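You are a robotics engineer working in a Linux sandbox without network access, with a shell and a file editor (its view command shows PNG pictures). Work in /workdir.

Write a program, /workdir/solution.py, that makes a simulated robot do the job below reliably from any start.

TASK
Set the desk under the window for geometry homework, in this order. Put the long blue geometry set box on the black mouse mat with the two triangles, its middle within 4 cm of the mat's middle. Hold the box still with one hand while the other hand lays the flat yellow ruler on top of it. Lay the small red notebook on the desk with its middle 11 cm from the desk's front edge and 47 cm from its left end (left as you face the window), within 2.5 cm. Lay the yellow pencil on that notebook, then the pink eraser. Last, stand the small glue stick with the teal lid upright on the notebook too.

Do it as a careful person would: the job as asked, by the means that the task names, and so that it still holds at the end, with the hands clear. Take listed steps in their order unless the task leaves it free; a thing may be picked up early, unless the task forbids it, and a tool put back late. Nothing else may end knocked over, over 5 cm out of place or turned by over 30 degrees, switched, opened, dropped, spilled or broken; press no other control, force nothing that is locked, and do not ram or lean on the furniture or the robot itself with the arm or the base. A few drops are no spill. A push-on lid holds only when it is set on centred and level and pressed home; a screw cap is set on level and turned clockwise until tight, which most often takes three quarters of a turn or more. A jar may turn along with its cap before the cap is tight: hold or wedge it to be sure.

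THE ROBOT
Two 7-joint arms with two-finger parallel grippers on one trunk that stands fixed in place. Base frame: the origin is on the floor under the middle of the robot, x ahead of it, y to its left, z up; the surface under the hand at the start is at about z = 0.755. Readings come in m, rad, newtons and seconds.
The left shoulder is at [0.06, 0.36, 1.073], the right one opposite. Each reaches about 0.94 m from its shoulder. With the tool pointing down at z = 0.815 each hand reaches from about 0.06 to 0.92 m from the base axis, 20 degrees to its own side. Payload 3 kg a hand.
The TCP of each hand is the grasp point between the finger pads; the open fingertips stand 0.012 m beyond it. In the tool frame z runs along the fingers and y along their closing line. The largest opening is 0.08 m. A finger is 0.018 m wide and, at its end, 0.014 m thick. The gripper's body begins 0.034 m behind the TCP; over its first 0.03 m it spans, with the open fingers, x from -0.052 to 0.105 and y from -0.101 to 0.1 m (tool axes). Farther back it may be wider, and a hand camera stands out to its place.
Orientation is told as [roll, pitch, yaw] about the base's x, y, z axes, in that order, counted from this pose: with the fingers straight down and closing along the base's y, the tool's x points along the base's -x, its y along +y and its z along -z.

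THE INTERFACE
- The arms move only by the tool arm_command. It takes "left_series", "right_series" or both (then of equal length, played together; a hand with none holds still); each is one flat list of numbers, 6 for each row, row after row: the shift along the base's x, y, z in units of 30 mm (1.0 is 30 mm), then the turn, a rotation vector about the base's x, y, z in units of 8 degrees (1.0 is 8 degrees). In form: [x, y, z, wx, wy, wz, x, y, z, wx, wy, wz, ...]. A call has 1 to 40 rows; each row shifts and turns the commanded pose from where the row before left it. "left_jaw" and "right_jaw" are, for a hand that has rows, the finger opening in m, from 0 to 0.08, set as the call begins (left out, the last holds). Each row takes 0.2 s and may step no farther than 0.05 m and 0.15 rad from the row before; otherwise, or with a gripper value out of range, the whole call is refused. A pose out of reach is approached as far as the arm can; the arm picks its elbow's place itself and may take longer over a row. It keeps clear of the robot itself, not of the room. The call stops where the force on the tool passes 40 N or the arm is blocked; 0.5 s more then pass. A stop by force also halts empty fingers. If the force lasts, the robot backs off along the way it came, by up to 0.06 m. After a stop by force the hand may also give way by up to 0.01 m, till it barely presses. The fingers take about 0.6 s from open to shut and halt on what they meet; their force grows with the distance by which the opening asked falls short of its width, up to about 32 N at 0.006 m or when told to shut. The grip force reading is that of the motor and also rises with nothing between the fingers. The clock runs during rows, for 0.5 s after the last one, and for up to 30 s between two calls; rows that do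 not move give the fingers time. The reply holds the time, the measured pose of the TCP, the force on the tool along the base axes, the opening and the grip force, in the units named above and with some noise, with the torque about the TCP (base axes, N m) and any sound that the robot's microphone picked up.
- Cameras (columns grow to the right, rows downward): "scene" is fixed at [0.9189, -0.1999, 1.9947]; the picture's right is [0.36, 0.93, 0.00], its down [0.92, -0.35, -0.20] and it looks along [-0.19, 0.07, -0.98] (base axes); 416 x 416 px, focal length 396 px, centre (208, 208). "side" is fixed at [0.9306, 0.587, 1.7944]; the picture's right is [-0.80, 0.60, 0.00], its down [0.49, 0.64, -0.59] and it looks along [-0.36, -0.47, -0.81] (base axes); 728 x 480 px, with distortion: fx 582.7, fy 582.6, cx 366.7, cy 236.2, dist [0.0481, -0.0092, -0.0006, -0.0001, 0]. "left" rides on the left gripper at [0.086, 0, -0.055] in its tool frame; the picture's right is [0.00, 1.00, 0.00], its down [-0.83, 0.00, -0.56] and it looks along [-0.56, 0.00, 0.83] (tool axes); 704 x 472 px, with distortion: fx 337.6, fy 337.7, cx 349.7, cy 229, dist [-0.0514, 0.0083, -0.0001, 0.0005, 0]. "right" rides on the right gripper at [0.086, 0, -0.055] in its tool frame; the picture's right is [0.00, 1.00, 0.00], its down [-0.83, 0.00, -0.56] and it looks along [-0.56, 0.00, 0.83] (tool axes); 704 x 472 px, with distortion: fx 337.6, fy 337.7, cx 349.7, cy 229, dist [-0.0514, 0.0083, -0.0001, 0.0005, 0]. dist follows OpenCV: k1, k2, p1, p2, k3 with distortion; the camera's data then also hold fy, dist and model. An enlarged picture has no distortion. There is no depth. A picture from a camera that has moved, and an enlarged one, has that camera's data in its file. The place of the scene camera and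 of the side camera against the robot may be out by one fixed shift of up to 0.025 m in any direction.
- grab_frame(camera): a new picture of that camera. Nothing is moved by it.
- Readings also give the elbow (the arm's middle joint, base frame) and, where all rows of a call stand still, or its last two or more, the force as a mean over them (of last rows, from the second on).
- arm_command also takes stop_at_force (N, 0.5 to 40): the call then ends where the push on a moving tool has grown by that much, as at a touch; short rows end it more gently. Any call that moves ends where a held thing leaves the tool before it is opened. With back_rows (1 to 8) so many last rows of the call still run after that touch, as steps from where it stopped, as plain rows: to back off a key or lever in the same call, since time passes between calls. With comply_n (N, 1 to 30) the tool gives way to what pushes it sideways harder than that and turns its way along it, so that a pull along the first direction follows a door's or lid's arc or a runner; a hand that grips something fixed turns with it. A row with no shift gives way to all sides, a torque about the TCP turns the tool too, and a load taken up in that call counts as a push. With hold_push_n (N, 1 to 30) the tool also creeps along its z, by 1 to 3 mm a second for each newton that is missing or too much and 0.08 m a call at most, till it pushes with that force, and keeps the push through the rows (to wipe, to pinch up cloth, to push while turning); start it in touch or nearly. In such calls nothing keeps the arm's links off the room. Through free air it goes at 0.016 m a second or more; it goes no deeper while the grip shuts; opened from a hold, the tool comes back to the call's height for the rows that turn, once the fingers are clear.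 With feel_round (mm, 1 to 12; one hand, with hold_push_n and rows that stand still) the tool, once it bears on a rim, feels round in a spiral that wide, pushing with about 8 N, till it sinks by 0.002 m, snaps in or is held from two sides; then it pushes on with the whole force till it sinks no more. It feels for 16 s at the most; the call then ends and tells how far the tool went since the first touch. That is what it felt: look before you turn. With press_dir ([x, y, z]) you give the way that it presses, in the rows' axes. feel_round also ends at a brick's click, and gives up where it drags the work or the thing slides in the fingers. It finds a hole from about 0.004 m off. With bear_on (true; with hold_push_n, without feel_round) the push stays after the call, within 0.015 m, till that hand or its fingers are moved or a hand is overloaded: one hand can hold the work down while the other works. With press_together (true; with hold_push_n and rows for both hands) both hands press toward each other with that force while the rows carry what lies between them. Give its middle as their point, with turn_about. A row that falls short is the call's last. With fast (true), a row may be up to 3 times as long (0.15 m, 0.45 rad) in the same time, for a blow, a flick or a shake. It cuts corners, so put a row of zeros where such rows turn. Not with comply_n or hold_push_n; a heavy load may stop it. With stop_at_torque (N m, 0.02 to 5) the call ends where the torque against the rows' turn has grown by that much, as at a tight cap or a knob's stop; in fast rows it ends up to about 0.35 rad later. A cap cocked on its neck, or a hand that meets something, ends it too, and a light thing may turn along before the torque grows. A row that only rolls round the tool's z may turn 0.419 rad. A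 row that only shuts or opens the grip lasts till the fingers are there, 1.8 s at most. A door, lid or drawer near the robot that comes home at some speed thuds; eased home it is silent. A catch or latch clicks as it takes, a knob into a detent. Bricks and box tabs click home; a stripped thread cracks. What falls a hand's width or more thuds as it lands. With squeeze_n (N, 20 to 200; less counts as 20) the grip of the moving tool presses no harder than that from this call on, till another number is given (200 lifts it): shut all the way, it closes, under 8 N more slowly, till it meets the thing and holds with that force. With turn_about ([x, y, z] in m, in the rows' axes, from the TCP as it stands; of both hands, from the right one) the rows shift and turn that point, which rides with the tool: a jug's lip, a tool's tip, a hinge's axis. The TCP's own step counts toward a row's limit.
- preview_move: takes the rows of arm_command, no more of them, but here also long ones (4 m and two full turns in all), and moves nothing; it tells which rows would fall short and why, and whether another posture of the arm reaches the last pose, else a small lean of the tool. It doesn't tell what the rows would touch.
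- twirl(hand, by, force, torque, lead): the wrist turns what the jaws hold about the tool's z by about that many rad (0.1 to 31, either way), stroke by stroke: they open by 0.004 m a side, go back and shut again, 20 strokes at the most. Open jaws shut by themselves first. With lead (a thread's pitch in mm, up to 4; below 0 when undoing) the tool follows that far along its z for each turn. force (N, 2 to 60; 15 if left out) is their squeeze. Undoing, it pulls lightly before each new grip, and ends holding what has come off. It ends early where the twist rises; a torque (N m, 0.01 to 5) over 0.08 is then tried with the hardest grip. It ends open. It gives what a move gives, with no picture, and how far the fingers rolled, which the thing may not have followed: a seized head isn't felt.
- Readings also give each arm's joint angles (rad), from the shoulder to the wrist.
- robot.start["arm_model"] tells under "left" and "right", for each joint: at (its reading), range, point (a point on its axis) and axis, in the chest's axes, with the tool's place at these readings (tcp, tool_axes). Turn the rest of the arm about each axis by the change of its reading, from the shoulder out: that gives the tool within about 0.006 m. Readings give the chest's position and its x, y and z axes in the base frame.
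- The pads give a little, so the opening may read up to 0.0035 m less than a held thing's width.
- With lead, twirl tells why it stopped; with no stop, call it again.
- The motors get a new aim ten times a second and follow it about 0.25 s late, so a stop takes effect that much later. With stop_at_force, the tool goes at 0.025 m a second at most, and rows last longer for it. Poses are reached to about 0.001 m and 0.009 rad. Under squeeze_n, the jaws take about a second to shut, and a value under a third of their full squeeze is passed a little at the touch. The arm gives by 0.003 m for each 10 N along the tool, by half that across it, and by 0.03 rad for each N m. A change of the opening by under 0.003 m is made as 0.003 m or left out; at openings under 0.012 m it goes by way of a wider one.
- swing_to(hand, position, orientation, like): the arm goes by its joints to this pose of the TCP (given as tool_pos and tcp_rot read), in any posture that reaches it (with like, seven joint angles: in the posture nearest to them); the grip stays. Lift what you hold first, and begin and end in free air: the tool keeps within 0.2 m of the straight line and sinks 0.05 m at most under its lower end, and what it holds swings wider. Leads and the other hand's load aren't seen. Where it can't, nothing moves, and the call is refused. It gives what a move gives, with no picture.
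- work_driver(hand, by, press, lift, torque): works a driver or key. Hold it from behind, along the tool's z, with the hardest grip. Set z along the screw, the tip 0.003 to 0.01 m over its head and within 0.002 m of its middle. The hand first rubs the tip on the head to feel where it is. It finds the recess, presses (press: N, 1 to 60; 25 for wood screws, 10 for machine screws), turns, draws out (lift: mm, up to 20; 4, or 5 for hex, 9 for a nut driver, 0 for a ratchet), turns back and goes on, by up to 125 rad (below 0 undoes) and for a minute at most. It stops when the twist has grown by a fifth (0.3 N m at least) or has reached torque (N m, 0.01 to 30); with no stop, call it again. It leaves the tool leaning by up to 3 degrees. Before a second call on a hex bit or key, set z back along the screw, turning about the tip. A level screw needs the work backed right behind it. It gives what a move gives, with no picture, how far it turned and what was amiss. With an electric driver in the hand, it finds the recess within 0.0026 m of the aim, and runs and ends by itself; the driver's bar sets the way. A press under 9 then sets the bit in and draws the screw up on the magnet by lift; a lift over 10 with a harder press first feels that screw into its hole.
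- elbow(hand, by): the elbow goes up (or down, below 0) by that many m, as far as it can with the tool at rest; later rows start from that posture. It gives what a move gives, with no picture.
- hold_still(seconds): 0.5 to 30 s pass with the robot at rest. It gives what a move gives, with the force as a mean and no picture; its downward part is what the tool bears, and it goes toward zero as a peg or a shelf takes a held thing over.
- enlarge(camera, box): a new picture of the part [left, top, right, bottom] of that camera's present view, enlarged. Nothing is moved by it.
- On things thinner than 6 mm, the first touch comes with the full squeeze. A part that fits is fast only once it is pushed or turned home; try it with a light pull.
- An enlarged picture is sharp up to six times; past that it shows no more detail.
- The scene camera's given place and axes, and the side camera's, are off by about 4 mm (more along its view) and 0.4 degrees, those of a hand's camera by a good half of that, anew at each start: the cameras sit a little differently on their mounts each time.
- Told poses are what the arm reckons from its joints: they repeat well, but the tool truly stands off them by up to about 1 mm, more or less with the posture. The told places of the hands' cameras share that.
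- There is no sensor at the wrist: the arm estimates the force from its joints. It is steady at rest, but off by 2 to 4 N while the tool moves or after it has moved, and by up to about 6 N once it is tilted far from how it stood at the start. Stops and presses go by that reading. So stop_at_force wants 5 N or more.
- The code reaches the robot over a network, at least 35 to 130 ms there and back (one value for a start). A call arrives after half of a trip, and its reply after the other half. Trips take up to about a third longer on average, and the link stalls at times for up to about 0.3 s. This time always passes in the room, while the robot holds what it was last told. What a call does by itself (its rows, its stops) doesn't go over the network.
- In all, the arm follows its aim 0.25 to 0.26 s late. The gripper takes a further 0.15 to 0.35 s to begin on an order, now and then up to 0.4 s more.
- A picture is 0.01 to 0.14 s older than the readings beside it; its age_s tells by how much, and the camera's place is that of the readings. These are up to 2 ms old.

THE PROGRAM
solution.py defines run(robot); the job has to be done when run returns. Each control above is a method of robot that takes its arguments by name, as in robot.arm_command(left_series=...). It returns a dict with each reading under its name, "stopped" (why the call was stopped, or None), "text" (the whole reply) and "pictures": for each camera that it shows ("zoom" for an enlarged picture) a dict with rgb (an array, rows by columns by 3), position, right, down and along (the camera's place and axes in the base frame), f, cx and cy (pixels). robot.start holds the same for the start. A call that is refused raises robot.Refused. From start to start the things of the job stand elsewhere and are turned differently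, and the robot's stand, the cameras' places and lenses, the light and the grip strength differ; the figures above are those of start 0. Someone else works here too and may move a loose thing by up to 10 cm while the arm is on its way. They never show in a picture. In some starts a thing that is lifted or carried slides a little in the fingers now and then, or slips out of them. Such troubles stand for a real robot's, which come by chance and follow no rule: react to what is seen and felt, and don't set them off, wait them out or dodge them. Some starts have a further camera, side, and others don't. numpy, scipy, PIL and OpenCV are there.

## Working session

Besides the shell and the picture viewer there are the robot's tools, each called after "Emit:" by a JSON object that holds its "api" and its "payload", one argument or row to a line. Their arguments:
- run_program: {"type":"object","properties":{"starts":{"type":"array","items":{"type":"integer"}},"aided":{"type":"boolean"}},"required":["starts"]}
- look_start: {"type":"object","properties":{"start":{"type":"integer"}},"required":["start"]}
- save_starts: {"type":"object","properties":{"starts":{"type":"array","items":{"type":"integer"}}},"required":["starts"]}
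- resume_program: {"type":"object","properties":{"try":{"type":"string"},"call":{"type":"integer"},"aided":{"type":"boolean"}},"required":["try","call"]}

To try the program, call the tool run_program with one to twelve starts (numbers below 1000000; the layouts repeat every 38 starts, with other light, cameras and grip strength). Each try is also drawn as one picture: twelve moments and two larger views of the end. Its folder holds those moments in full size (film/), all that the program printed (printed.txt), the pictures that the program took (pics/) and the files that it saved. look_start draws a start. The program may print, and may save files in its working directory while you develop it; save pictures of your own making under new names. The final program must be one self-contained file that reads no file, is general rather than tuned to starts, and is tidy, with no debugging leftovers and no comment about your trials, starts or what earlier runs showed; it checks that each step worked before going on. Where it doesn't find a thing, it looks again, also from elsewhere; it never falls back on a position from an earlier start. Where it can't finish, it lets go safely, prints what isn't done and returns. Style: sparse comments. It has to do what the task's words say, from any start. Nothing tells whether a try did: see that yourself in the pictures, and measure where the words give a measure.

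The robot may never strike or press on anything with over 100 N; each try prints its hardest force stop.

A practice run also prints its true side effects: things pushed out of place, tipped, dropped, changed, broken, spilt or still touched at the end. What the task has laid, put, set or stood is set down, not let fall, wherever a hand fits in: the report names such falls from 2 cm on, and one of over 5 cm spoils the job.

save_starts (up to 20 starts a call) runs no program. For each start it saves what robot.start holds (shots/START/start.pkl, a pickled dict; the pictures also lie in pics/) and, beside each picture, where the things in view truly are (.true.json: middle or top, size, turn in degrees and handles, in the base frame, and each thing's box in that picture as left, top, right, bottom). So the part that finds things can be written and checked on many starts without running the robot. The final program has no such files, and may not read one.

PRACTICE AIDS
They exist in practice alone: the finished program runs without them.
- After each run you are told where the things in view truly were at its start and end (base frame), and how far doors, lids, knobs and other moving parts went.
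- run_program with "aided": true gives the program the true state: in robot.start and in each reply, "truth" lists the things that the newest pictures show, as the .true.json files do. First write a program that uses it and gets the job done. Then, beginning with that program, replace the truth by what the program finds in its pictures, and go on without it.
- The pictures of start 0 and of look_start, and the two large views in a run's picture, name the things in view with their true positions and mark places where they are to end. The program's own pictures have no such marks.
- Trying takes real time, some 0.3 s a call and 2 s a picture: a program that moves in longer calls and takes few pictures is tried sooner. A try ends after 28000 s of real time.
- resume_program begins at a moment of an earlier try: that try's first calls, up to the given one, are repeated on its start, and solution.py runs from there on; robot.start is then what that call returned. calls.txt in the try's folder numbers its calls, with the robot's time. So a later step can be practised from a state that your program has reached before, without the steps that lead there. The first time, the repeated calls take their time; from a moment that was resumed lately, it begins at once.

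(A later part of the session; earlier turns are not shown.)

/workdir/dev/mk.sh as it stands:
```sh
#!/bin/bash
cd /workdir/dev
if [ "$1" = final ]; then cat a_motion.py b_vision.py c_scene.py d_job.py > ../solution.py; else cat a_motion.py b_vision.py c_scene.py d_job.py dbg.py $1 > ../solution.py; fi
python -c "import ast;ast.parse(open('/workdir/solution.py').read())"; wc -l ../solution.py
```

```bash
cd /workdir/dev && ./mk.sh final && python -m pyflakes ../solution.py; awk 'length>120' ../solution.py | wc -l; cp ../solution.py final_v2.py; cat b_vision.py
```

```text
1136 ../solution.py
0


# For each thing: its colour, the size of the part at its top that has it, and the least fit that counts.
FACES = {
    "mat": ("black", SIZES["mat"], 0.38),
    "pile": ("white", (0.242, 0.238, 0.005), 0.48),
    "case": ("pale blue", (0.09, 0.076, 0.045), 0.25),
    "box": ("blue", SIZES["box"], 0.42),
    "notebook": ("red", (0.139, 0.097, 0.001), 0.35),
    "ruler": ("yellow", SIZES["ruler"], 0.48),
    "pencil": ("yellow", (0.158, 0.008, 0.005), 0.52),
    "eraser": ("pink", (0.058, 0.025, 0.012), 0.68),
    "glue": ("teal", (0.024, 0.024, 0.007), 0.6),
    "fallen glue": ("pale", (0.062, 0.022, 0.018), 0.6),
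}


def ramp(values, zero, one):
    return np.clip((values - zero) / (one - zero), 0, 1)


def face_of(thing):
    size = FACES[thing.kind][1]
    return replace(thing, z=thing.top - size[2], size=size)


class View:
    """An undistorted hand camera picture with soft maps of the colours that matter."""

    def __init__(self, picture, opening):
        self.origin = np.array(picture["position"])
        self.axes = np.array([picture["right"], picture["down"], picture["along"]])
        self.focal = picture["f"]
        self.centre = np.array([picture["cx"], picture["cy"]])
        lens = np.array([[self.focal, 0, self.centre[0]], [0, self.focal, self.centre[1]], [0, 0, 1]])
        told = lens.copy()
        told[1, 1] = picture.get("fy", self.focal)
        rgb = cv2.undistort(picture["rgb"], told, np.array(picture.get("dist", [0.0] * 5), float), None, lens)
        self.rgb = cv2.GaussianBlur(rgb.astype(np.float32) / 255, (0, 0), 0.8)
        self.free = self.free_of_fingers(opening)
        self.maps = self.colour_maps()

    def free_of_fingers(self, opening):
        free = np.ones(self.rgb.shape[:2], np.uint8)
        camera_axes = np.array([[0, 1, 0], [-0.826, 0, -0.563], [-0.563, 0, 0.826]])
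        outline = np.array([(x, y, z) for x in (-0.03, 0.012) for y, z in
                            ((-0.002, 0.015), (0.017, 0.015), (-0.002, -0.014), (0.02, -0.05), (0.05, -0.03))])
        for side in (1, -1):
            points = ((outline + [0, opening / 2, 0]) * [1, side, 1] - [0.086, 0, -0.055]) @ camera_axes.T
            pixels = points[:, :2] / points[:, 2:] * self.focal + self.centre
            cv2.fillConvexPoly(free, cv2.convexHull(pixels.astype(np.int32)), 0)
        return cv2.erode(free, np.ones((7, 7)), borderValue=0).astype(np.float32)

    def colour_maps(self):
        hue, sat, value = cv2.split(cv2.cvtColor(self.rgb, cv2.COLOR_RGB2HSV))
        red, green, blue = cv2.split(self.rgb)
        lit = ramp(value, 0.06, 0.14)

        def tint(middle, half, least):
            return ramp(np.abs(wrap(hue - middle)), half + 4, half - 4) * ramp(sat, least - 0.1, least + 0.1) * lit

        wood = (np.abs(hue - 20) < 9) & (sat > 0.5) & (value > 0.1)
        wood_hue, wood_value = (np.median(hue[wood]), np.median(value[wood])) if wood.sum() > 2000 else (18, 0.35)
        redder_than_wood = ((red - green) - np.abs(green - blue) * (60 / max(wood_hue, 15) - 1)) / wood_value
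        rosy = np.minimum(red - green, red - green - (green - blue)) / (red + 0.02)
        # Reflections on the varnish are pale too, but dimmer than pale things.
        bright = ramp(value / wood_value, 0.4, 1.0) * (1.2 + 2 * np.log(np.maximum(green / wood_value, 0.9)))
        return {
            "blue": tint(208, 14, 0.5) * ramp(value, 0.1, 0.2),
            "pale blue": tint(207, 14, 0.28),
            "yellow": tint(47, 15, 0.38),
            "teal": tint(182, 14, 0.5),
            "red": ramp(redder_than_wood, 0.1, 0.4) * ramp(sat, 0.35, 0.5) * ramp(value / wood_value, 0.6, 1),
            "pink": ramp(sat, 0.5, 0.3) * ramp(rosy, 0.01, 0.07) * bright,
            "black": ramp(red - blue, 0.09, 0.03) * ramp(value, 0.6, 0.35),
            "white": ramp(sat, 0.4, 0.2) * bright,
            "pale": np.maximum(ramp(green / wood_value, 0.65, 1.0), tint(182, 14, 0.5)),
            "wood": tint(12, 18, 0.33),
        }

    def project(self, points):
        seen = (points - self.origin) @ self.axes.T
        return seen[..., :2] / np.maximum(seen[..., 2:], 1e-3) * self.focal + self.centre

    def sample(self, image, pixels):
        flat = np.clip(pixels, -9, 9999).reshape(-1, pixels.shape[-2], 2).astype(np.float32)
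        return cv2.remap(image, flat, None, cv2.INTER_LINEAR).reshape(pixels.shape[:-1] + image.shape[2:])

    def shows(self, colour, points):
        return self.sample(self.maps[colour], self.project(points))

    def from_above(self, colour, xs, ys, z):
        """A colour map on a level grid, and where that grid is in sight."""
        pixels = self.project(np.stack(np.broadcast_arrays(xs[:, None], ys, z), -1))
        return self.sample(self.maps[colour], pixels), self.sample(self.free, pixels)

    def desk_edge(self, xs, ys, axis):
        """The first place along xs (axis 0) or ys (axis 1) where the desk's wood begins, or None."""
        shown, free = self.from_above("wood", xs, ys, DESK_Z)
        profile, sight = (shown * free).sum(axis=1 - axis), free.sum(axis=1 - axis)
        profile = np.where(sight > 0.4 * free.shape[1 - axis], profile / np.maximum(sight, 1), np.nan)
        rise = np.nan_to_num(np.convolve(profile, np.repeat([1, -1], 12) / 12, "same"))
        rise[:12] = rise[-12:] = 0
        first = np.argmax(rise > 0.55)
        return (xs, ys)[axis][first + np.argmax(rise[first:first + 12])] if first else None

    def outline(self, face):
        """Points along a silhouette, their outward directions in the picture, and which of four sides they are on."""
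        corners = face.corners()
        pixels = self.project(corners)
        hull = cv2.convexHull(pixels.astype(np.float32), returnPoints=False).ravel()
        points, normals = [], []
        for i, j in zip(hull, np.roll(hull, -1)):
            along = pixels[j] - pixels[i]
            length = np.linalg.norm(along)
            normal = np.array([along[1], -along[0]]) / max(length, 1e-6)
            normal *= np.sign(normal @ (pixels[i] - pixels.mean(axis=0)))
            count = int(min(1.5 * np.sqrt(length), length / 2, 45)) + 1
            points.extend(np.linspace(corners[i], corners[j], count + 2)[1:-1])
            normals += [normal] * count
        local = face.local(np.array(points)[:, :2]) / face.size[:2]
        return np.array(points), np.array(normals), np.argmax(np.c_[local, -local], axis=1)

    def contrast(self, colour, pixels, normals, reach):
        offsets = np.array([0.35, 0.7, 1])[:, None, None] * reach * normals
        inner, outer = pixels[..., None, :, :] - offsets, pixels[..., None, :, :] + offsets
        free = (self.sample(self.free, inner) * self.sample(self.free, outer)).min(axis=-2)
        step = self.sample(self.maps[colour], inner) - self.sample(self.maps[colour], outer)
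        return step.clip(-1, 1).mean(axis=-2) * free, free

    def fit(self, thing, in_sight=0.7):
        """The thing shifted and turned onto its outline in the picture, and how well that fits (0 to 1)."""
        colour, face = FACES[thing.kind][0], face_of(thing)
        trials = grid(*[(-2, 2)] * 3, step=1)
        scale = self.focal / np.linalg.norm(np.r_[face.xy, face.top] - self.origin)
        step = np.clip(face.size[1] / 5, 0.003, 0.008)
        while step > 0.0003:
            points, normals, _ = self.outline(face)
            reach = np.clip(1.5 * step * scale, 2.5, max(0.8 * face.size[1] * scale, 2.5))
            turns = trials[:, 2:] * min(step / (0.4 * face.size[0]), 0.2)
            flat = (points[:, :2] - face.xy) @ [1, 1j] * np.exp(1j * turns)
            xy = np.stack([flat.real, flat.imag], -1) + face.xy + trials[:, None, :2] * step
            pixels = self.project(np.dstack([xy, np.broadcast_to(points[:, 2], flat.shape)]))
            contrast, free = self.contrast(colour, pixels, normals, reach)
            best = np.argmax((contrast + 0.3 * (1 - free)).mean(axis=1) - 1e-4 * np.abs(trials).sum(axis=1))
            face = replace(face, xy=face.xy + trials[best, :2] * step, yaw=face.yaw + np.degrees(turns[best, 0]))
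            step *= 0.65
        # Blur shrinks a coloured patch by a few pixels.
        quality = max(self.quality(colour, face, scale, inset, in_sight) for inset in (0, 1.5, 3))
        return replace(thing, xy=face.xy, yaw=face.yaw), quality

    def quality(self, colour, face, scale, inset, in_sight):
        points, normals, sides = self.outline(face)
        reach = np.clip(min(0.005, 0.7 * face.size[1]) * scale, 3, 9)
        contrast, free = self.contrast(colour, self.project(points) - inset * normals, normals, reach)
        if free.mean() < in_sight:
            return 0.0
        by_side = np.bincount(sides, contrast) / np.maximum(np.bincount(sides, free), 1e-6)
        return 0.7 * contrast.sum() / free.sum() + 0.3 * by_side[np.bincount(sides, free) > 1.5].min()

    def candidates(self, thing, area, count=4):
        """Places within area (lowest x and y, highest x and y) where the thing's colour has the rim of its top."""
        colour, face = FACES[thing.kind][0], face_of(thing)
        cell = float(np.clip(face.size[1] / 12, 0.002, 0.005))
        radius = int((np.hypot(*face.size[:2]) / 2 + 4 * cell) / cell)
        xs, ys = (np.arange(low - radius * cell, high + radius * cell, cell) for low, high in area.T)
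        shown, free = self.from_above(colour, xs, ys, face.top)
        shown = (shown - 0.5) * free
        spots = np.dstack(np.mgrid[-radius:radius + 1, -radius:radius + 1]) * cell
        yaws = np.arange(0, 180, np.clip(np.degrees(5 * cell / face.size[0]), 3, 30))
        scores = []
        for yaw in yaws:
            local = replace(face, xy=np.zeros(2), yaw=yaw).local(spots)
            out = (np.abs(local) - np.array(face.size[:2]) / 2).max(axis=-1)
            inner, outer = (out < 0) & (out > -3 * cell), (out > 0) & (out < 3 * cell)
            scores.append(cv2.filter2D(shown, -1, inner / inner.sum() - outer / outer.sum()))
        score = np.max(scores, axis=0) * np.outer(xs == xs.clip(*area[:, 0]), ys == ys.clip(*area[:, 1]))
        found = []
        while len(found) < count and score.max() > 0.15:
            i, j = np.unravel_index(score.argmax(), score.shape)
            found.append(replace(thing, xy=np.array([xs[i], ys[j]]), yaw=yaws[np.argmax([s[i, j] for s in scores])]))
            score[np.hypot(xs[:, None] - xs[i], ys - ys[j]) < 0.02 + face.size[0] / 3] = 0
        return found
python3.13: No module named pyflakes
```

Emit:
{"api": "run_program", "payload": {
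  "starts": [1011,1012,1013,1014,1015,1016,1017,1018,1019,1020,1021,1022]
}}

```text
start 1011: the program ran to its end; ended at 321 s after 135 calls; force stops 0; side effects: none; picture: runs/022_start1011/film.png
truly, at the start (base frame, m): geometry set box middle [0.691, -0.241, 0.797], turned -9.0 degrees; mouse mat middle [0.77, -0.02, 0.756], turned -90.0 degrees; ruler middle [0.572, 0.002, 0.756], turned -95.0 degrees; notebook middle [0.61, 0.418, 0.81], turned 1.0 degrees; window desk top [0.79, 0.0, 0.755], turned -90.0 degrees; pencil middle [0.62, -0.07, 0.758], turned -90.0 degrees; big pink eraser middle [0.624, -0.449, 0.764], turned 59.0 degrees; glue stick middle [0.71, 0.18, 0.78], turned -90.0 degrees; workbook middle [0.649, 0.413, 0.798], turned -83.0 degrees; earphone case middle [0.72, 0.415, 0.828], turned -85.0 degrees; workbook middle [0.647, 0.417, 0.789], turned -84.0 degrees; workbook middle [0.652, 0.412, 0.781], turned -90.0 degrees; workbook middle [0.65, 0.416, 0.774], turned -86.0 degrees; workbook middle [0.653, 0.415, 0.767], turned -86.0 degrees; workbook middle [0.652, 0.413, 0.759], turned -83.0 degrees; glue stick lid middle [0.71, 0.18, 0.812], turned -90.0 degrees
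truly, at the end (base frame, m): geometry set box middle [0.776, -0.023, 0.8], turned 90.0 degrees; mouse mat middle [0.77, -0.02, 0.756], turned -90.0 degrees; ruler middle [0.775, -0.049, 0.844], turned -90.0 degrees; notebook middle [0.591, 0.122, 0.762], turned 0.0 degrees; window desk top [0.79, 0.0, 0.755], turned -90.0 degrees; pencil middle [0.564, 0.116, 0.772], turned -90.0 degrees; big pink eraser middle [0.612, 0.097, 0.777], turned 90.0 degrees; glue stick middle [0.606, 0.156, 0.794], turned -101.0 degrees; pen middle [0.55, -0.46, 0.759], turned -90.0 degrees; workbook middle [0.649, 0.412, 0.798], turned -83.0 degrees; workbook middle [0.647, 0.417, 0.789], turned -84.0 degrees; workbook middle [0.652, 0.412, 0.781], turned -90.0 degrees; workbook middle [0.65, 0.416, 0.774], turned -86.0 degrees; workbook middle [0.653, 0.415, 0.767], turned -86.0 degrees; workbook middle [0.652, 0.413, 0.759], turned -83.0 degrees; earphone case middle [0.72, 0.415, 0.828], turned -85.0 degrees
truly, parts that move: desk lamp head turns from 0 (shut) to 50 (open) degrees: 0.1 at the start, 0.1 to 0.1 on the way, 0.1 at the end; monitor power key slides from 0 (shut) to 2 (open) mm: -0 at the start, -0 to -0 on the way, -0 at the end; grey laptop lid turns from 0 (shut) to 110 (open) degrees: -0 at the start, -0 to -0 on the way, -0 at the end; desk lamp key slides from 0 (shut) to 2 (open) mm: -0 at the start, -0 to -0 on the way, -0 at the end; hand fan rotor turns from 0 (shut) to 360 (open) degrees: -0 at the start, -0 to -0 on the way, -0 at the end
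The desk is set.

start 1012: the program ran to its end; ended at 362 s after 154 calls; force stops 0; side effects: none; picture: runs/022_start1012/film.png
truly, at the start (base frame, m): geometry set box middle [0.65, -0.26, 0.797], turned -90.0 degrees; mouse mat middle [0.77, -0.02, 0.756], turned -90.0 degrees; ruler middle [0.581, 0.111, 0.756], turned -133.0 degrees; notebook middle [0.61, 0.418, 0.81], turned 1.0 degrees; window desk top [0.79, 0.0, 0.755], turned -90.0 degrees; pencil middle [0.583, -0.249, 0.758], turned -105.0 degrees; big pink eraser middle [0.753, -0.401, 0.764], turned -173.0 degrees; glue stick middle [0.71, 0.18, 0.78], turned -90.0 degrees; workbook middle [0.649, 0.413, 0.798], turned -83.0 degrees; workbook middle [0.647, 0.417, 0.789], turned -84.0 degrees; workbook middle [0.652, 0.412, 0.781], turned -90.0 degrees; workbook middle [0.65, 0.416, 0.774], turned -86.0 degrees; glue stick lid middle [0.71, 0.18, 0.812], turned -90.0 degrees; workbook middle [0.653, 0.415, 0.767], turned -86.0 degrees; workbook middle [0.652, 0.413, 0.759], turned -83.0 degrees; earphone case middle [0.72, 0.415, 0.828], turned -85.0 degrees
truly, at the end (base frame, m): geometry set box middle [0.773, -0.021, 0.8], turned -90.0 degrees; mouse mat middle [0.77, -0.02, 0.756], turned -90.0 degrees; ruler middle [0.773, -0.05, 0.844], turned -89.0 degrees; notebook middle [0.594, 0.117, 0.762], turned 0.0 degrees; window desk top [0.79, 0.0, 0.755], turned -90.0 degrees; pencil middle [0.566, 0.106, 0.772], turned -89.0 degrees; big pink eraser middle [0.616, 0.085, 0.777], turned -89.0 degrees; glue stick middle [0.606, 0.149, 0.794], turned -103.0 degrees; pen middle [0.55, -0.46, 0.759], turned -90.0 degrees; workbook middle [0.649, 0.412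, 0.798], turned -83.0 degrees; workbook middle [0.647, 0.417, 0.789], turned -84.0 degrees; workbook middle [0.652, 0.412, 0.781], turned -90.0 degrees; workbook middle [0.65, 0.416, 0.774], turned -86.0 degrees; workbook middle [0.653, 0.415, 0.767], turned -86.0 degrees; workbook middle [0.652, 0.413, 0.759], turned -83.0 degrees; earphone case middle [0.72, 0.415, 0.828], turned -85.0 degrees
truly, parts that move: desk lamp head turns from 0 (shut) to 50 (open) degrees: 0.1 at the start, 0.1 to 0.1 on the way, 0.1 at the end; monitor power key slides from 0 (shut) to 2 (open) mm: -0 at the start, -0 to -0 on the way, -0 at the end; grey laptop lid turns from 0 (shut) to 110 (open) degrees: -0 at the start, -0 to -0 on the way, -0 at the end; desk lamp key slides from 0 (shut) to 2 (open) mm: -0 at the start, -0 to -0 on the way, -0 at the end
Trying again: the box may have moved.
Trying again: the box may have moved.
Trying again: the notebook slipped out.
The desk is set.

start 1013: the program ran to its end; ended at 337 s after 137 calls; force stops 0; side effects: none; picture: runs/022_start1013/film.png
truly, at the start (base frame, m): geometry set box middle [0.644, -0.491, 0.797], turned 105.0 degrees; mouse mat middle [0.77, -0.07, 0.756], turned -90.0 degrees; ruler middle [0.539, 0.003, 0.756], turned 74.0 degrees; notebook middle [0.61, 0.368, 0.81], turned 1.0 degrees; window desk top [0.79, -0.05, 0.755], turned -90.0 degrees; pencil middle [0.62, -0.12, 0.758], turned -90.0 degrees; big pink eraser middle [0.756, -0.509, 0.764], turned -104.0 degrees; glue stick middle [0.71, 0.13, 0.78], turned -90.0 degrees; glue stick lid middle [0.71, 0.13, 0.812], turned -90.0 degrees; workbook middle [0.649, 0.363, 0.798], turned -83.0 degrees; workbook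 middle [0.647, 0.367, 0.789], turned -84.0 degrees; earphone case middle [0.72, 0.365, 0.828], turned -85.0 degrees; workbook middle [0.652, 0.362, 0.781], turned -90.0 degrees; workbook middle [0.65, 0.366, 0.774], turned -86.0 degrees; workbook middle [0.653, 0.365, 0.767], turned -86.0 degrees; workbook middle [0.652, 0.363, 0.759], turned -83.0 degrees
truly, at the end (base frame, m): geometry set box middle [0.772, -0.077, 0.8], turned 90.0 degrees; mouse mat middle [0.77, -0.07, 0.756], turned -90.0 degrees; ruler middle [0.771, -0.102, 0.844], turned 89.0 degrees; notebook middle [0.598, 0.065, 0.762], turned 0.0 degrees; window desk top [0.79, -0.05, 0.755], turned -90.0 degrees; pencil middle [0.569, 0.059, 0.772], turned -90.0 degrees; big pink eraser middle [0.618, 0.042, 0.777], turned -90.0 degrees; glue stick middle [0.609, 0.104, 0.794], turned -107.0 degrees; pen middle [0.55, -0.51, 0.759], turned -90.0 degrees; workbook middle [0.649, 0.362, 0.798], turned -83.0 degrees; workbook middle [0.647, 0.367, 0.789], turned -84.0 degrees; workbook middle [0.652, 0.362, 0.781], turned -90.0 degrees; workbook middle [0.65, 0.366, 0.774], turned -86.0 degrees; workbook middle [0.653, 0.365, 0.767], turned -86.0 degrees; workbook middle [0.652, 0.363, 0.759], turned -83.0 degrees; earphone case middle [0.72, 0.365, 0.828], turned -85.0 degrees
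truly, parts that move: desk lamp head turns from 0 (shut) to 50 (open) degrees: 0.1 at the start, 0.1 to 0.1 on the way, 0.1 at the end; monitor power key slides from 0 (shut) to 2 (open) mm: -0 at the start, -0 to -0 on the way, -0 at the end; grey laptop lid turns from 0 (shut) to 110 (open) degrees: -0 at the start, -0 to -0 on the way, -0 at the end; desk lamp key slides from 0 (shut) to 2 (open) mm: -0 at the start, -0 to -0 on the way, -0 at the end; hand fan rotor turns from 0 (shut) to 360 (open) degrees: -0 at the start, -0 to -0 on the way, -0 at the end
Trying again: the box may have moved.
The desk is set.

start 1014: the program ran to its end; ended at 409 s after 164 calls; force stops 0; side effects: none; picture: runs/022_start1014/film.png
truly, at the start (base frame, m): geometry set box middle [0.629, -0.321, 0.797], turned -84.0 degrees; mouse mat middle [0.77, -0.02, 0.756], turned -90.0 degrees; ruler middle [0.535, 0.075, 0.756], turned 114.0 degrees; notebook middle [0.61, 0.418, 0.81], turned 1.0 degrees; window desk top [0.79, 0.0, 0.755], turned -90.0 degrees; pencil middle [0.509, -0.269, 0.758], turned 97.0 degrees; big pink eraser middle [0.743, -0.519, 0.764], turned -103.0 degrees; glue stick middle [0.71, 0.18, 0.78], turned -90.0 degrees; workbook middle [0.649, 0.413, 0.798], turned -83.0 degrees; glue stick lid middle [0.71, 0.18, 0.812], turned -90.0 degrees; workbook middle [0.647, 0.417, 0.789], turned -84.0 degrees; workbook middle [0.652, 0.412, 0.781], turned -90.0 degrees; workbook middle [0.65, 0.416, 0.774], turned -86.0 degrees; workbook middle [0.653, 0.415, 0.767], turned -86.0 degrees; workbook middle [0.652, 0.413, 0.759], turned -83.0 degrees; earphone case middle [0.72, 0.415, 0.828], turned -85.0 degrees
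truly, at the end (base frame, m): geometry set box middle [0.772, -0.017, 0.8], turned -90.0 degrees; mouse mat middle [0.77, -0.02, 0.756], turned -90.0 degrees; ruler middle [0.77, -0.046, 0.844], turned 90.0 degrees; notebook middle [0.591, 0.125, 0.762], turned 0.0 degrees; window desk top [0.79, 0.0, 0.755], turned -90.0 degrees; pencil middle [0.563, 0.133, 0.772], turned 91.0 degrees; big pink eraser middle [0.615, 0.096, 0.777], turned -89.0 degrees; glue stick middle [0.606, 0.165, 0.794], turned -117.0 degrees; pen middle [0.55, -0.46, 0.759], turned -90.0 degrees; workbook middle [0.649, 0.412, 0.798], turned -83.0 degrees; workbook middle [0.647, 0.417, 0.789], turned -84.0 degrees; workbook middle [0.652, 0.412, 0.781], turned -90.0 degrees; workbook middle [0.65, 0.416, 0.774], turned -86.0 degrees; workbook middle [0.653, 0.415, 0.767], turned -86.0 degrees; workbook middle [0.652, 0.413, 0.759], turned -83.0 degrees; earphone case middle [0.72, 0.415, 0.828], turned -85.0 degrees
truly, parts that move: desk lamp head turns from 0 (shut) to 50 (open) degrees: 0.1 at the start, 0.1 to 0.1 on the way, 0.1 at the end; monitor power key slides from 0 (shut) to 2 (open) mm: -0 at the start, -0 to -0 on the way, -0 at the end; grey laptop lid turns from 0 (shut) to 110 (open) degrees: -0 at the start, -0 to -0 on the way, -0 at the end; desk lamp key slides from 0 (shut) to 2 (open) mm: -0 at the start, -0 to -0 on the way, -0 at the end; hand fan rotor turns from 0 (shut) to 360 (open) degrees: -0 at the start, -0 to -0 on the way, -0 at the end
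Trying again: the eraser slipped out.
Trying again: the glue slipped out.
Trying again: the glue slipped out.
The desk is set.

start 1015: the program ran to its end; ended at 354 s after 151 calls; force stops 0; side effects: none; picture: runs/022_start1015/film.png
truly, at the start (base frame, m): geometry set box middle [0.634, -0.355, 0.797], turned -71.0 degrees; mouse mat middle [0.72, -0.07, 0.756], turned -90.0 degrees; ruler middle [0.519, -0.277, 0.756], turned -102.0 degrees; notebook middle [0.56, 0.368, 0.81], turned 1.0 degrees; window desk top [0.74, -0.05, 0.755], turned -90.0 degrees; pencil middle [0.57, -0.12, 0.758], turned -90.0 degrees; big pink eraser middle [0.744, -0.466, 0.764], turned 99.0 degrees; glue stick middle [0.66, 0.13, 0.78], turned -90.0 degrees; glue stick lid middle [0.66, 0.13, 0.812], turned -90.0 degrees; workbook middle [0.599, 0.363, 0.798], turned -83.0 degrees; earphone case middle [0.67, 0.365, 0.828], turned -85.0 degrees; workbook middle [0.597, 0.367, 0.789], turned -84.0 degrees; workbook middle [0.602, 0.362, 0.781], turned -90.0 degrees; workbook middle [0.6, 0.366, 0.774], turned -86.0 degrees; workbook middle [0.603, 0.365, 0.767], turned -86.0 degrees; workbook middle [0.602, 0.363, 0.759], turned -83.0 degrees
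truly, at the end (base frame, m): geometry set box middle [0.719, -0.068, 0.8], turned -90.0 degrees; mouse mat middle [0.72, -0.07, 0.756], turned -90.0 degrees; ruler middle [0.718, -0.091, 0.844], turned -91.0 degrees; notebook middle [0.546, 0.07, 0.762], turned 0.0 degrees; window desk top [0.74, -0.05, 0.755], turned -90.0 degrees; pencil middle [0.517, 0.062, 0.772], turned -89.0 degrees; big pink eraser middle [0.566, 0.042, 0.777], turned 90.0 degrees; glue stick middle [0.556, 0.103, 0.794], turned -99.0 degrees; pen middle [0.5, -0.51, 0.759], turned -90.0 degrees; workbook middle [0.599, 0.362, 0.798], turned -83.0 degrees; workbook middle [0.597, 0.367, 0.789], turned -84.0 degrees; workbook middle [0.602, 0.362, 0.781], turned -90.0 degrees; workbook middle [0.6, 0.366, 0.774], turned -86.0 degrees; workbook middle [0.603, 0.365, 0.767], turned -86.0 degrees; workbook middle [0.602, 0.363, 0.759], turned -83.0 degrees; earphone case middle [0.671, 0.365, 0.828], turned -85.0 degrees
truly, parts that move: desk lamp head turns from 0 (shut) to 50 (open) degrees: 0.1 at the start, 0.1 to 0.1 on the way, 0.1 at the end; monitor power key slides from 0 (shut) to 2 (open) mm: -0 at the start, -0 to -0 on the way, -0 at the end; grey laptop lid turns from 0 (shut) to 110 (open) degrees: -0 at the start, -0 to -0 on the way, -0 at the end; desk lamp key slides from 0 (shut) to 2 (open) mm: -0 at the start, -0 to -0 on the way, -0 at the end; hand fan rotor turns from 0 (shut) to 360 (open) degrees: -0 at the start, -0 to -0 on the way, -0 at the end
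Trying again: the box may have moved.
Trying again: the eraser slipped out.
The desk is set.

start 1016: the program ran to its end; ended at 384 s after 140 calls; force stops 0; side effects: none; picture: runs/022_start1016/film.png
truly, at the start (base frame, m): geometry set box middle [0.755, -0.489, 0.797], turned 88.0 degrees; mouse mat middle [0.82, -0.12, 0.756], turned -90.0 degrees; ruler middle [0.583, -0.131, 0.756], turned -59.0 degrees; notebook middle [0.66, 0.318, 0.81], turned 1.0 degrees; window desk top [0.84, -0.1, 0.755], turned -90.0 degrees; pencil middle [0.67, -0.17, 0.758], turned -90.0 degrees; big pink eraser middle [0.657, -0.502, 0.764], turned -63.0 degrees; glue stick middle [0.76, 0.08, 0.78], turned -90.0 degrees; glue stick lid middle [0.76, 0.08, 0.812], turned -90.0 degrees; workbook middle [0.699, 0.313, 0.798], turned -83.0 degrees; workbook middle [0.697, 0.317, 0.789], turned -84.0 degrees; workbook middle [0.702, 0.313, 0.781], turned -90.0 degrees; workbook middle [0.7, 0.317, 0.774], turned -86.0 degrees; earphone case middle [0.77, 0.315, 0.828], turned -85.0 degrees; workbook middle [0.703, 0.315, 0.767], turned -86.0 degrees; workbook middle [0.702, 0.314, 0.759], turned -83.0 degrees
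truly, at the end (base frame, m): geometry set box middle [0.808, -0.116, 0.8], turned 105.0 degrees; mouse mat middle [0.82, -0.12, 0.756], turned -90.0 degrees; ruler middle [0.814, -0.14, 0.844], turned -75.0 degrees; notebook middle [0.645, 0.018, 0.762], turned -1.0 degrees; window desk top [0.84, -0.1, 0.755], turned -90.0 degrees; pencil middle [0.62, 0.007, 0.772], turned -90.0 degrees; big pink eraser middle [0.666, 0.041, 0.777], turned -90.0 degrees; glue stick middle [0.672, -0.025, 0.794], turned -57.0 degrees; pen middle [0.6, -0.56, 0.759], turned -90.0 degrees
truly, parts that move: desk lamp head turns from 0 (shut) to 50 (open) degrees: 0.1 at the start, 0.1 to 0.1 on the way, 0.1 at the end; monitor power key slides from 0 (shut) to 2 (open) mm: -0 at the start, -0 to -0 on the way, -0 at the end; grey laptop lid turns from 0 (shut) to 110 (open) degrees: -0 at the start, -0 to -0 on the way, -0 at the end; desk lamp key slides from 0 (shut) to 2 (open) mm: -0 at the start, -0 to -0 on the way, -0 at the end
The desk is set.

start 1017: the program ran to its end; ended at 338 s after 139 calls; force stops 1, the hardest at 40 N; side effects: none; picture: runs/022_start1017/film.png
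truly, at the start (base frame, m): geometry set box middle [0.637, -0.505, 0.797], turned 83.0 degrees; mouse mat middle [0.77, -0.12, 0.756], turned -90.0 degrees; ruler middle [0.572, 0.015, 0.756], turned -11.0 degrees; notebook middle [0.61, 0.318, 0.81], turned 1.0 degrees; window desk top [0.79, -0.1, 0.755], turned -90.0 degrees; pencil middle [0.62, -0.17, 0.758], turned -90.0 degrees; big pink eraser middle [0.787, -0.373, 0.764], turned 41.0 degrees; glue stick middle [0.71, 0.08, 0.78], turned -90.0 degrees; workbook middle [0.649, 0.313, 0.798], turned -83.0 degrees; workbook middle [0.647, 0.317, 0.789], turned -84.0 degrees; workbook middle [0.652, 0.312, 0.781], turned -90.0 degrees; glue stick lid middle [0.71, 0.08, 0.812], turned -90.0 degrees; workbook middle [0.65, 0.316, 0.774], turned -86.0 degrees; earphone case middle [0.72, 0.315, 0.828], turned -85.0 degrees; workbook middle [0.653, 0.315, 0.767], turned -86.0 degrees; workbook middle [0.652, 0.313, 0.759], turned -83.0 degrees
truly, at the end (base frame, m): geometry set box middle [0.767, -0.119, 0.8], turned 90.0 degrees; mouse mat middle [0.77, -0.12, 0.756], turned -90.0 degrees; ruler middle [0.765, -0.147, 0.844], turned -91.0 degrees; notebook middle [0.593, 0.023, 0.762], turned 0.0 degrees; window desk top [0.79, -0.1, 0.755], turned -90.0 degrees; pencil middle [0.562, 0.015, 0.772], turned -91.0 degrees; big pink eraser middle [0.613, -0.004, 0.777], turned 89.0 degrees; glue stick middle [0.604, 0.057, 0.794], turned -108.0 degrees; pen middle [0.55, -0.56, 0.759], turned -90.0 degrees; workbook middle [0.649, 0.312, 0.798], turned -83.0 degrees; workbook middle [0.647, 0.317, 0.789], turned -84.0 degrees; workbook middle [0.652, 0.312, 0.781], turned -90.0 degrees; workbook middle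 [0.65, 0.316, 0.774], turned -86.0 degrees; workbook middle [0.653, 0.315, 0.767], turned -86.0 degrees; workbook middle [0.652, 0.313, 0.759], turned -83.0 degrees
truly, parts that move: desk lamp head turns from 0 (shut) to 50 (open) degrees: 0.1 at the start, 0.1 to 0.1 on the way, 0.1 at the end; monitor power key slides from 0 (shut) to 2 (open) mm: -0 at the start, -0 to -0 on the way, -0 at the end; grey laptop lid turns from 0 (shut) to 110 (open) degrees: -0 at the start, -0 to -0 on the way, -0 at the end; desk lamp key slides from 0 (shut) to 2 (open) mm: -0 at the start, -0 to -0 on the way, -0 at the end; hand fan rotor turns from 0 (shut) to 360 (open) degrees: -0 at the start, -0 to -0 on the way, -0 at the end
Trying again: the box may have moved.
The desk is set.

start 1018: the program ran to its end; ended at 354 s after 142 calls; force stops 0; side effects: none; picture: runs/022_start1018/film.png
truly, at the start (base frame, m): geometry set box middle [0.654, -0.47, 0.797], turned 164.0 degrees; mouse mat middle [0.72, -0.02, 0.756], turned -90.0 degrees; ruler middle [0.505, -0.085, 0.756], turned -72.0 degrees; notebook middle [0.56, 0.418, 0.81], turned 1.0 degrees; window desk top [0.74, 0.0, 0.755], turned -90.0 degrees; pencil middle [0.643, -0.298, 0.758], turned 175.0 degrees; big pink eraser middle [0.737, -0.236, 0.764], turned 42.0 degrees; glue stick middle [0.66, 0.18, 0.78], turned -90.0 degrees; glue stick lid middle [0.66, 0.18, 0.812], turned -90.0 degrees; earphone case middle [0.67, 0.415, 0.828], turned -85.0 degrees; workbook middle [0.599, 0.413, 0.798], turned -83.0 degrees; workbook middle [0.597, 0.417, 0.789], turned -84.0 degrees; workbook middle [0.602, 0.412, 0.781], turned -90.0 degrees; workbook middle [0.6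, 0.416, 0.774], turned -86.0 degrees; workbook middle [0.603, 0.415, 0.767], turned -86.0 degrees; workbook middle [0.602, 0.413, 0.759], turned -83.0 degrees
truly, at the end (base frame, m): geometry set box middle [0.722, -0.019, 0.8], turned 90.0 degrees; mouse mat middle [0.72, -0.02, 0.756], turned -90.0 degrees; ruler middle [0.721, -0.046, 0.844], turned -91.0 degrees; notebook middle [0.544, 0.123, 0.762], turned 0.0 degrees; window desk top [0.74, 0.0, 0.755], turned -90.0 degrees; pencil middle [0.516, 0.122, 0.772], turned -90.0 degrees; big pink eraser middle [0.568, 0.101, 0.777], turned 90.0 degrees; glue stick middle [0.558, 0.164, 0.794], turned -97.0 degrees; pen middle [0.5, -0.46, 0.759], turned -90.0 degrees; workbook middle [0.599, 0.412, 0.798], turned -83.0 degrees; workbook middle [0.597, 0.417, 0.789], turned -84.0 degrees; workbook middle [0.602, 0.412, 0.781], turned -90.0 degrees; workbook middle [0.6, 0.416, 0.774], turned -86.0 degrees; workbook middle [0.603, 0.415, 0.767], turned -86.0 degrees; workbook middle [0.602, 0.413, 0.759], turned -83.0 degrees; earphone case middle [0.67, 0.415, 0.828], turned -85.0 degrees
truly, parts that move: desk lamp head turns from 0 (shut) to 50 (open) degrees: 0.1 at the start, 0.1 to 0.1 on the way, 0.1 at the end; monitor power key slides from 0 (shut) to 2 (open) mm: -0 at the start, -0 to -0 on the way, -0 at the end; grey laptop lid turns from 0 (shut) to 110 (open) degrees: -0 at the start, -0 to -0 on the way, -0 at the end; desk lamp key slides from 0 (shut) to 2 (open) mm: -0 at the start, -0 to -0 on the way, -0 at the end; hand fan rotor turns from 0 (shut) to 360 (open) degrees: -0 at the start, -0 to -0 on the way, -0 at the end
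Trying again: the eraser slipped out.
The desk is set.

start 1019: the program ran to its end; ended at 341 s after 136 calls; force stops 0; side effects: none; picture: runs/022_start1019/film.png
truly, at the start (base frame, m): geometry set box middle [0.646, -0.272, 0.797], turned -12.0 degrees; mouse mat middle [0.77, -0.07, 0.756], turned -90.0 degrees; ruler middle [0.554, -0.056, 0.756], turned -81.0 degrees; notebook middle [0.61, 0.368, 0.81], turned 1.0 degrees; window desk top [0.79, -0.05, 0.755], turned -90.0 degrees; pencil middle [0.63, -0.117, 0.758], turned -75.0 degrees; big pink eraser middle [0.669, -0.508, 0.764], turned 145.0 degrees; glue stick middle [0.71, 0.13, 0.78], turned -90.0 degrees; glue stick lid middle [0.71, 0.13, 0.812], turned -90.0 degrees; earphone case middle [0.72, 0.365, 0.828], turned -85.0 degrees; workbook middle [0.649, 0.363, 0.798], turned -83.0 degrees; workbook middle [0.647, 0.367, 0.789], turned -84.0 degrees; workbook middle [0.652, 0.362, 0.781], turned -90.0 degrees; workbook middle [0.65, 0.366, 0.774], turned -86.0 degrees; workbook middle [0.653, 0.365, 0.767], turned -86.0 degrees; workbook middle [0.652, 0.363, 0.759], turned -83.0 degrees
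truly, at the end (base frame, m): geometry set box middle [0.768, -0.071, 0.8], turned -90.0 degrees; mouse mat middle [0.77, -0.07, 0.756], turned -90.0 degrees; ruler middle [0.769, -0.097, 0.844], turned -90.0 degrees; notebook middle [0.595, 0.066, 0.762], turned 0.0 degrees; window desk top [0.79, -0.05, 0.755], turned -90.0 degrees; pencil middle [0.566, 0.057, 0.772], turned -90.0 degrees; big pink eraser middle [0.617, 0.036, 0.777], turned 90.0 degrees; glue stick middle [0.608, 0.105, 0.794], turned -98.0 degrees; pen middle [0.55, -0.51, 0.759], turned -90.0 degrees; workbook middle [0.649, 0.362, 0.798], turned -83.0 degrees; workbook middle [0.647, 0.367, 0.789], turned -84.0 degrees; workbook middle [0.652, 0.362, 0.781], turned -90.0 degrees; workbook middle [0.65, 0.366, 0.774], turned -86.0 degrees; workbook middle [0.653, 0.365, 0.767], turned -86.0 degrees; workbook middle [0.652, 0.363, 0.759], turned -83.0 degrees; earphone case middle [0.72, 0.365, 0.828], turned -85.0 degrees
truly, parts that move: desk lamp head turns from 0 (shut) to 50 (open) degrees: 0.1 at the start, 0.1 to 0.1 on the way, 0.1 at the end; monitor power key slides from 0 (shut) to 2 (open) mm: -0 at the start, -0 to -0 on the way, -0 at the end; grey laptop lid turns from 0 (shut) to 110 (open) degrees: -0 at the start, -0 to -0 on the way, -0 at the end; desk lamp key slides from 0 (shut) to 2 (open) mm: -0 at the start, -0 to -0 on the way, -0 at the end; hand fan rotor turns from 0 (shut) to 360 (open) degrees: -0 at the start, -0 to -0 on the way, -0 at the end
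The desk is set.

start 1020: the program ran to its end; ended at 326 s after 130 calls; force stops 0; side effects: none; picture: runs/022_start1020/film.png
truly, at the start (base frame, m): geometry set box middle [0.667, -0.53, 0.797], turned 88.0 degrees; mouse mat middle [0.77, -0.07, 0.756], turned -90.0 degrees; ruler middle [0.555, -0.074, 0.756], turned -86.0 degrees; notebook middle [0.61, 0.368, 0.81], turned 1.0 degrees; window desk top [0.79, -0.05, 0.755], turned -90.0 degrees; pencil middle [0.573, -0.247, 0.758], turned -26.0 degrees; big pink eraser middle [0.636, -0.364, 0.764], turned 152.0 degrees; glue stick middle [0.71, 0.13, 0.78], turned -90.0 degrees; glue stick lid middle [0.71, 0.13, 0.812], turned -90.0 degrees; earphone case middle [0.72, 0.365, 0.828], turned -85.0 degrees; workbook middle [0.649, 0.363, 0.798], turned -83.0 degrees; workbook middle [0.647, 0.367, 0.789], turned -84.0 degrees; workbook middle [0.652, 0.362, 0.781], turned -90.0 degrees; workbook middle [0.65, 0.366, 0.774], turned -86.0 degrees; pen middle [0.55, -0.51, 0.759], turned -90.0 degrees; workbook middle [0.653, 0.365, 0.767], turned -86.0 degrees
truly, at the end (base frame, m): geometry set box middle [0.774, -0.072, 0.8], turned 90.0 degrees; mouse mat middle [0.77, -0.07, 0.756], turned -90.0 degrees; ruler middle [0.776, -0.097, 0.844], turned -90.0 degrees; notebook middle [0.591, 0.07, 0.762], turned 1.0 degrees; window desk top [0.79, -0.05, 0.755], turned -90.0 degrees; pencil middle [0.564, 0.067, 0.772], turned -89.0 degrees; big pink eraser middle [0.615, 0.045, 0.777], turned 91.0 degrees; glue stick middle [0.604, 0.11, 0.794], turned -100.0 degrees; pen middle [0.55, -0.51, 0.759], turned -90.0 degrees; workbook middle [0.649, 0.362, 0.798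], turned -83.0 degrees; workbook middle [0.647, 0.367, 0.789], turned -84.0 degrees; workbook middle [0.652, 0.362, 0.781], turned -90.0 degrees; workbook middle [0.65, 0.366, 0.774], turned -86.0 degrees; workbook middle [0.653, 0.365, 0.767], turned -86.0 degrees; workbook middle [0.652, 0.363, 0.759], turned -83.0 degrees; earphone case middle [0.72, 0.365, 0.828], turned -85.0 degrees
truly, parts that move: desk lamp head turns from 0 (shut) to 50 (open) degrees: 0.1 at the start, 0.1 to 0.1 on the way, 0.1 at the end; monitor power key slides from 0 (shut) to 2 (open) mm: -0 at the start, -0 to -0 on the way, -0 at the end; grey laptop lid turns from 0 (shut) to 110 (open) degrees: -0 at the start, -0 to -0 on the way, -0 at the end; desk lamp key slides from 0 (shut) to 2 (open) mm: -0 at the start, -0 to -0 on the way, -0 at the end; hand fan rotor turns from 0 (shut) to 360 (open) degrees: -0 at the start, -0 to -0 on the way, -0 at the end
The desk is set.

start 1021: the program ran to its end; ended at 363 s after 144 calls; force stops 0; side effects: none; picture: runs/022_start1021/film.png
truly, at the start (base frame, m): geometry set box middle [0.661, -0.308, 0.797], turned -6.0 degrees; mouse mat middle [0.82, -0.07, 0.756], turned -90.0 degrees; ruler middle [0.598, 0.106, 0.756], turned 172.0 degrees; notebook middle [0.66, 0.368, 0.81], turned 1.0 degrees; window desk top [0.84, -0.05, 0.755], turned -90.0 degrees; pencil middle [0.651, -0.17, 0.758], turned 88.0 degrees; big pink eraser middle [0.695, -0.539, 0.764], turned 159.0 degrees; glue stick middle [0.76, 0.13, 0.78], turned -90.0 degrees; workbook middle [0.699, 0.363, 0.798], turned -83.0 degrees; workbook middle [0.697, 0.367, 0.789], turned -84.0 degrees; glue stick lid middle [0.76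, 0.13, 0.812], turned -90.0 degrees; workbook middle [0.702, 0.363, 0.781], turned -90.0 degrees; earphone case middle [0.77, 0.365, 0.828], turned -85.0 degrees; workbook middle [0.7, 0.367, 0.774], turned -86.0 degrees; workbook middle [0.703, 0.365, 0.767], turned -86.0 degrees; workbook middle [0.702, 0.364, 0.759], turned -83.0 degrees
truly, at the end (base frame, m): geometry set box middle [0.797, -0.075, 0.8], turned 95.0 degrees; mouse mat middle [0.82, -0.07, 0.756], turned -90.0 degrees; ruler middle [0.8, -0.1, 0.844], turned -86.0 degrees; notebook middle [0.644, 0.068, 0.762], turned 0.0 degrees; window desk top [0.84, -0.05, 0.755], turned -90.0 degrees; pencil middle [0.616, 0.073, 0.772], turned 90.0 degrees; big pink eraser middle [0.656, 0.035, 0.777], turned 90.0 degrees; glue stick middle [0.657, 0.101, 0.794], turned -101.0 degrees; pen middle [0.6, -0.51, 0.759], turned -90.0 degrees; workbook middle [0.699, 0.362, 0.798], turned -83.0 degrees; workbook middle [0.697, 0.367, 0.789], turned -84.0 degrees
truly, parts that move: desk lamp head turns from 0 (shut) to 50 (open) degrees: 0.1 at the start, 0.1 to 0.1 on the way, 0.1 at the end; monitor power key slides from 0 (shut) to 2 (open) mm: -0 at the start, -0 to -0 on the way, -0 at the end; grey laptop lid turns from 0 (shut) to 110 (open) degrees: -0 at the start, -0 to -0 on the way, -0 at the end; desk lamp key slides from 0 (shut) to 2 (open) mm: -0 at the start, -0 to -0 on the way, -0 at the end
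The desk is set.

start 1022: the program ran to its end; ended at 325 s after 133 calls; force stops 0; side effects: none; picture: runs/022_start1022/film.png
truly, at the start (base frame, m): geometry set box middle [0.688, -0.269, 0.797], turned 1.0 degrees; mouse mat middle [0.77, -0.07, 0.756], turned -90.0 degrees; ruler middle [0.509, -0.175, 0.756], turned 80.0 degrees; notebook middle [0.61, 0.368, 0.81], turned 1.0 degrees; window desk top [0.79, -0.05, 0.755], turned -90.0 degrees; pencil middle [0.608, -0.112, 0.758], turned -83.0 degrees; big pink eraser middle [0.724, -0.374, 0.764], turned -131.0 degrees; glue stick middle [0.71, 0.13, 0.78], turned -90.0 degrees; glue stick lid middle [0.71, 0.13, 0.812], turned -90.0 degrees; workbook middle [0.649, 0.363, 0.798], turned -83.0 degrees; workbook middle [0.647, 0.367, 0.789], turned -84.0 degrees; workbook middle [0.652, 0.362, 0.781], turned -90.0 degrees; earphone case middle [0.72, 0.365, 0.828], turned -85.0 degrees; workbook middle [0.65, 0.366, 0.774], turned -86.0 degrees; workbook middle [0.653, 0.365, 0.767], turned -86.0 degrees; workbook middle [0.652, 0.363, 0.759], turned -83.0 degrees
truly, at the end (base frame, m): geometry set box middle [0.772, -0.071, 0.8], turned 90.0 degrees; mouse mat middle [0.77, -0.07, 0.756], turned -90.0 degrees; ruler middle [0.772, -0.1, 0.844], turned 90.0 degrees; notebook middle [0.591, 0.071, 0.762], turned 0.0 degrees; window desk top [0.79, -0.05, 0.755], turned -90.0 degrees; pencil middle [0.56, 0.064, 0.772], turned -89.0 degrees; big pink eraser middle [0.611, 0.046, 0.777], turned -89.0 degrees; glue stick middle [0.603, 0.103, 0.794], turned -101.0 degrees; pen middle [0.55, -0.51, 0.759], turned -90.0 degrees; workbook middle [0.649, 0.362,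 0.798], turned -83.0 degrees; workbook middle [0.647, 0.367, 0.789], turned -84.0 degrees; workbook middle [0.652, 0.362, 0.781], turned -90.0 degrees; workbook middle [0.65, 0.366, 0.774], turned -86.0 degrees; workbook middle [0.653, 0.365, 0.767], turned -86.0 degrees; workbook middle [0.652, 0.363, 0.759], turned -83.0 degrees; earphone case middle [0.72, 0.365, 0.828], turned -85.0 degrees
truly, parts that move: desk lamp head turns from 0 (shut) to 50 (open) degrees: 0.1 at the start, 0.1 to 0.1 on the way, 0.1 at the end; monitor power key slides from 0 (shut) to 2 (open) mm: -0 at the start, -0 to -0 on the way, -0 at the end; grey laptop lid turns from 0 (shut) to 110 (open) degrees: -0 at the start, -0 to -0 on the way, -0 at the end; desk lamp key slides from 0 (shut) to 2 (open) mm: -0 at the start, -0 to -0 on the way, -0 at the end; hand fan rotor turns from 0 (shut) to 360 (open) degrees: -0 at the start, -0 to -0 on the way, -0 at the end
The desk is set.
```

```bash
cd /workdir && head -c 1500 runs/022_start1017/calls.txt; echo; grep -n -i "force\b\|stopp" runs/022_start1017/calls.txt | cut -c1-260 | head -40; ls runs/022_start1017 runs/022_start1017/pics | head -70
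```

```text
1 2.4 s arm_command
2 3.9 s arm_command
3 4.0 s grab_frame
4 6.8 s arm_command
5 6.8 s grab_frame
6 8.4 s arm_command
7 8.5 s grab_frame
8 13.5 s arm_command
9 13.5 s grab_frame
10 19.7 s arm_command
11 22.2 s arm_command
12 22.3 s grab_frame
13 25.9 s arm_command
14 25.9 s grab_frame
15 29.9 s arm_command
16 30.0 s grab_frame
17 30.1 s grab_frame
18 32.1 s arm_command
19 33.4 s arm_command
20 37.0 s arm_command
21 37.0 s grab_frame
22 38.8 s arm_command
23 38.8 s grab_frame
24 42.8 s arm_command
25 42.9 s grab_frame
26 43.0 s grab_frame
27 48.2 s arm_command
28 51.4 s arm_command
29 55.8 s arm_command
30 59.4 s arm_command
31 61.6 s arm_command
32 62.8 s arm_command
33 66.8 s arm_command
34 66.8 s grab_frame
35 69.4 s arm_command
36 69.4 s grab_frame
37 77.3 s arm_command
38 77.4 s grab_frame
39 77.5 s grab_frame
40 81.1 s arm_command
41 84.0 s arm_command
42 87.0 s arm_command
43 91.5 s arm_command
44 95.5 s arm_command
45 99.2 s arm_command
46 102.0 s arm_command
47 107.2 s arm_command
48 109.6 s arm_command
49 110.8 s arm_command
50 113.1 s arm_command
51 115.4 s arm_command
52 116.6 s arm_command
53 121.2 s arm_command
54 125.8 s arm_command
55 125.8 s grab_frame
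56 130.4 s arm_command
57 133.5 s arm_command
58 133.6 s grab_frame
59 137.4 s arm_command
60 141.8 s arm_command
61 146.9 s arm_command
62 147.9 s arm_command
63 149.6 s arm_command
64 149.7 s grab_frame
65 153.2 s arm_command
66 159.6 s arm_command
67 162.7 s arm_command
68 166.4 s arm_command
69 169.2 s arm_c
runs/022_start1017:
calls.txt
film
film.png
pics
printed.txt
solution.py

runs/022_start1017/pics:
000_left.json
000_left.png
000_right.json
000_right.png
000_scene.json
000_scene.png
000_side.json
000_side.png
003_left.json
003_left.png
006_left.json
006_left.png
008_left.json
008_left.png
011_left.json
011_left.png
015_right.json
015_right.png
018_right.json
018_right.png
020_right.json
020_right.png
021_right.json
021_right.png
026_right.json
026_right.png
029_right.json
029_right.png
031_right.json
031_right.png
032_right.json
032_right.png
044_right.json
044_right.png
046_right.json
046_right.png
049_right.json
049_right.png
050_right.json
050_right.png
072_right.json
072_right.png
076_left.json
076_left.png
084_left.json
084_left.png
103_left.json
103_left.png
107_right.json
107_right.png
109_right.json
109_right.png
110_right.json
110_right.png
120_right.json
120_right.png
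122_right.json
122_right.png
125_right.json
125_right.png
126_right.json
```

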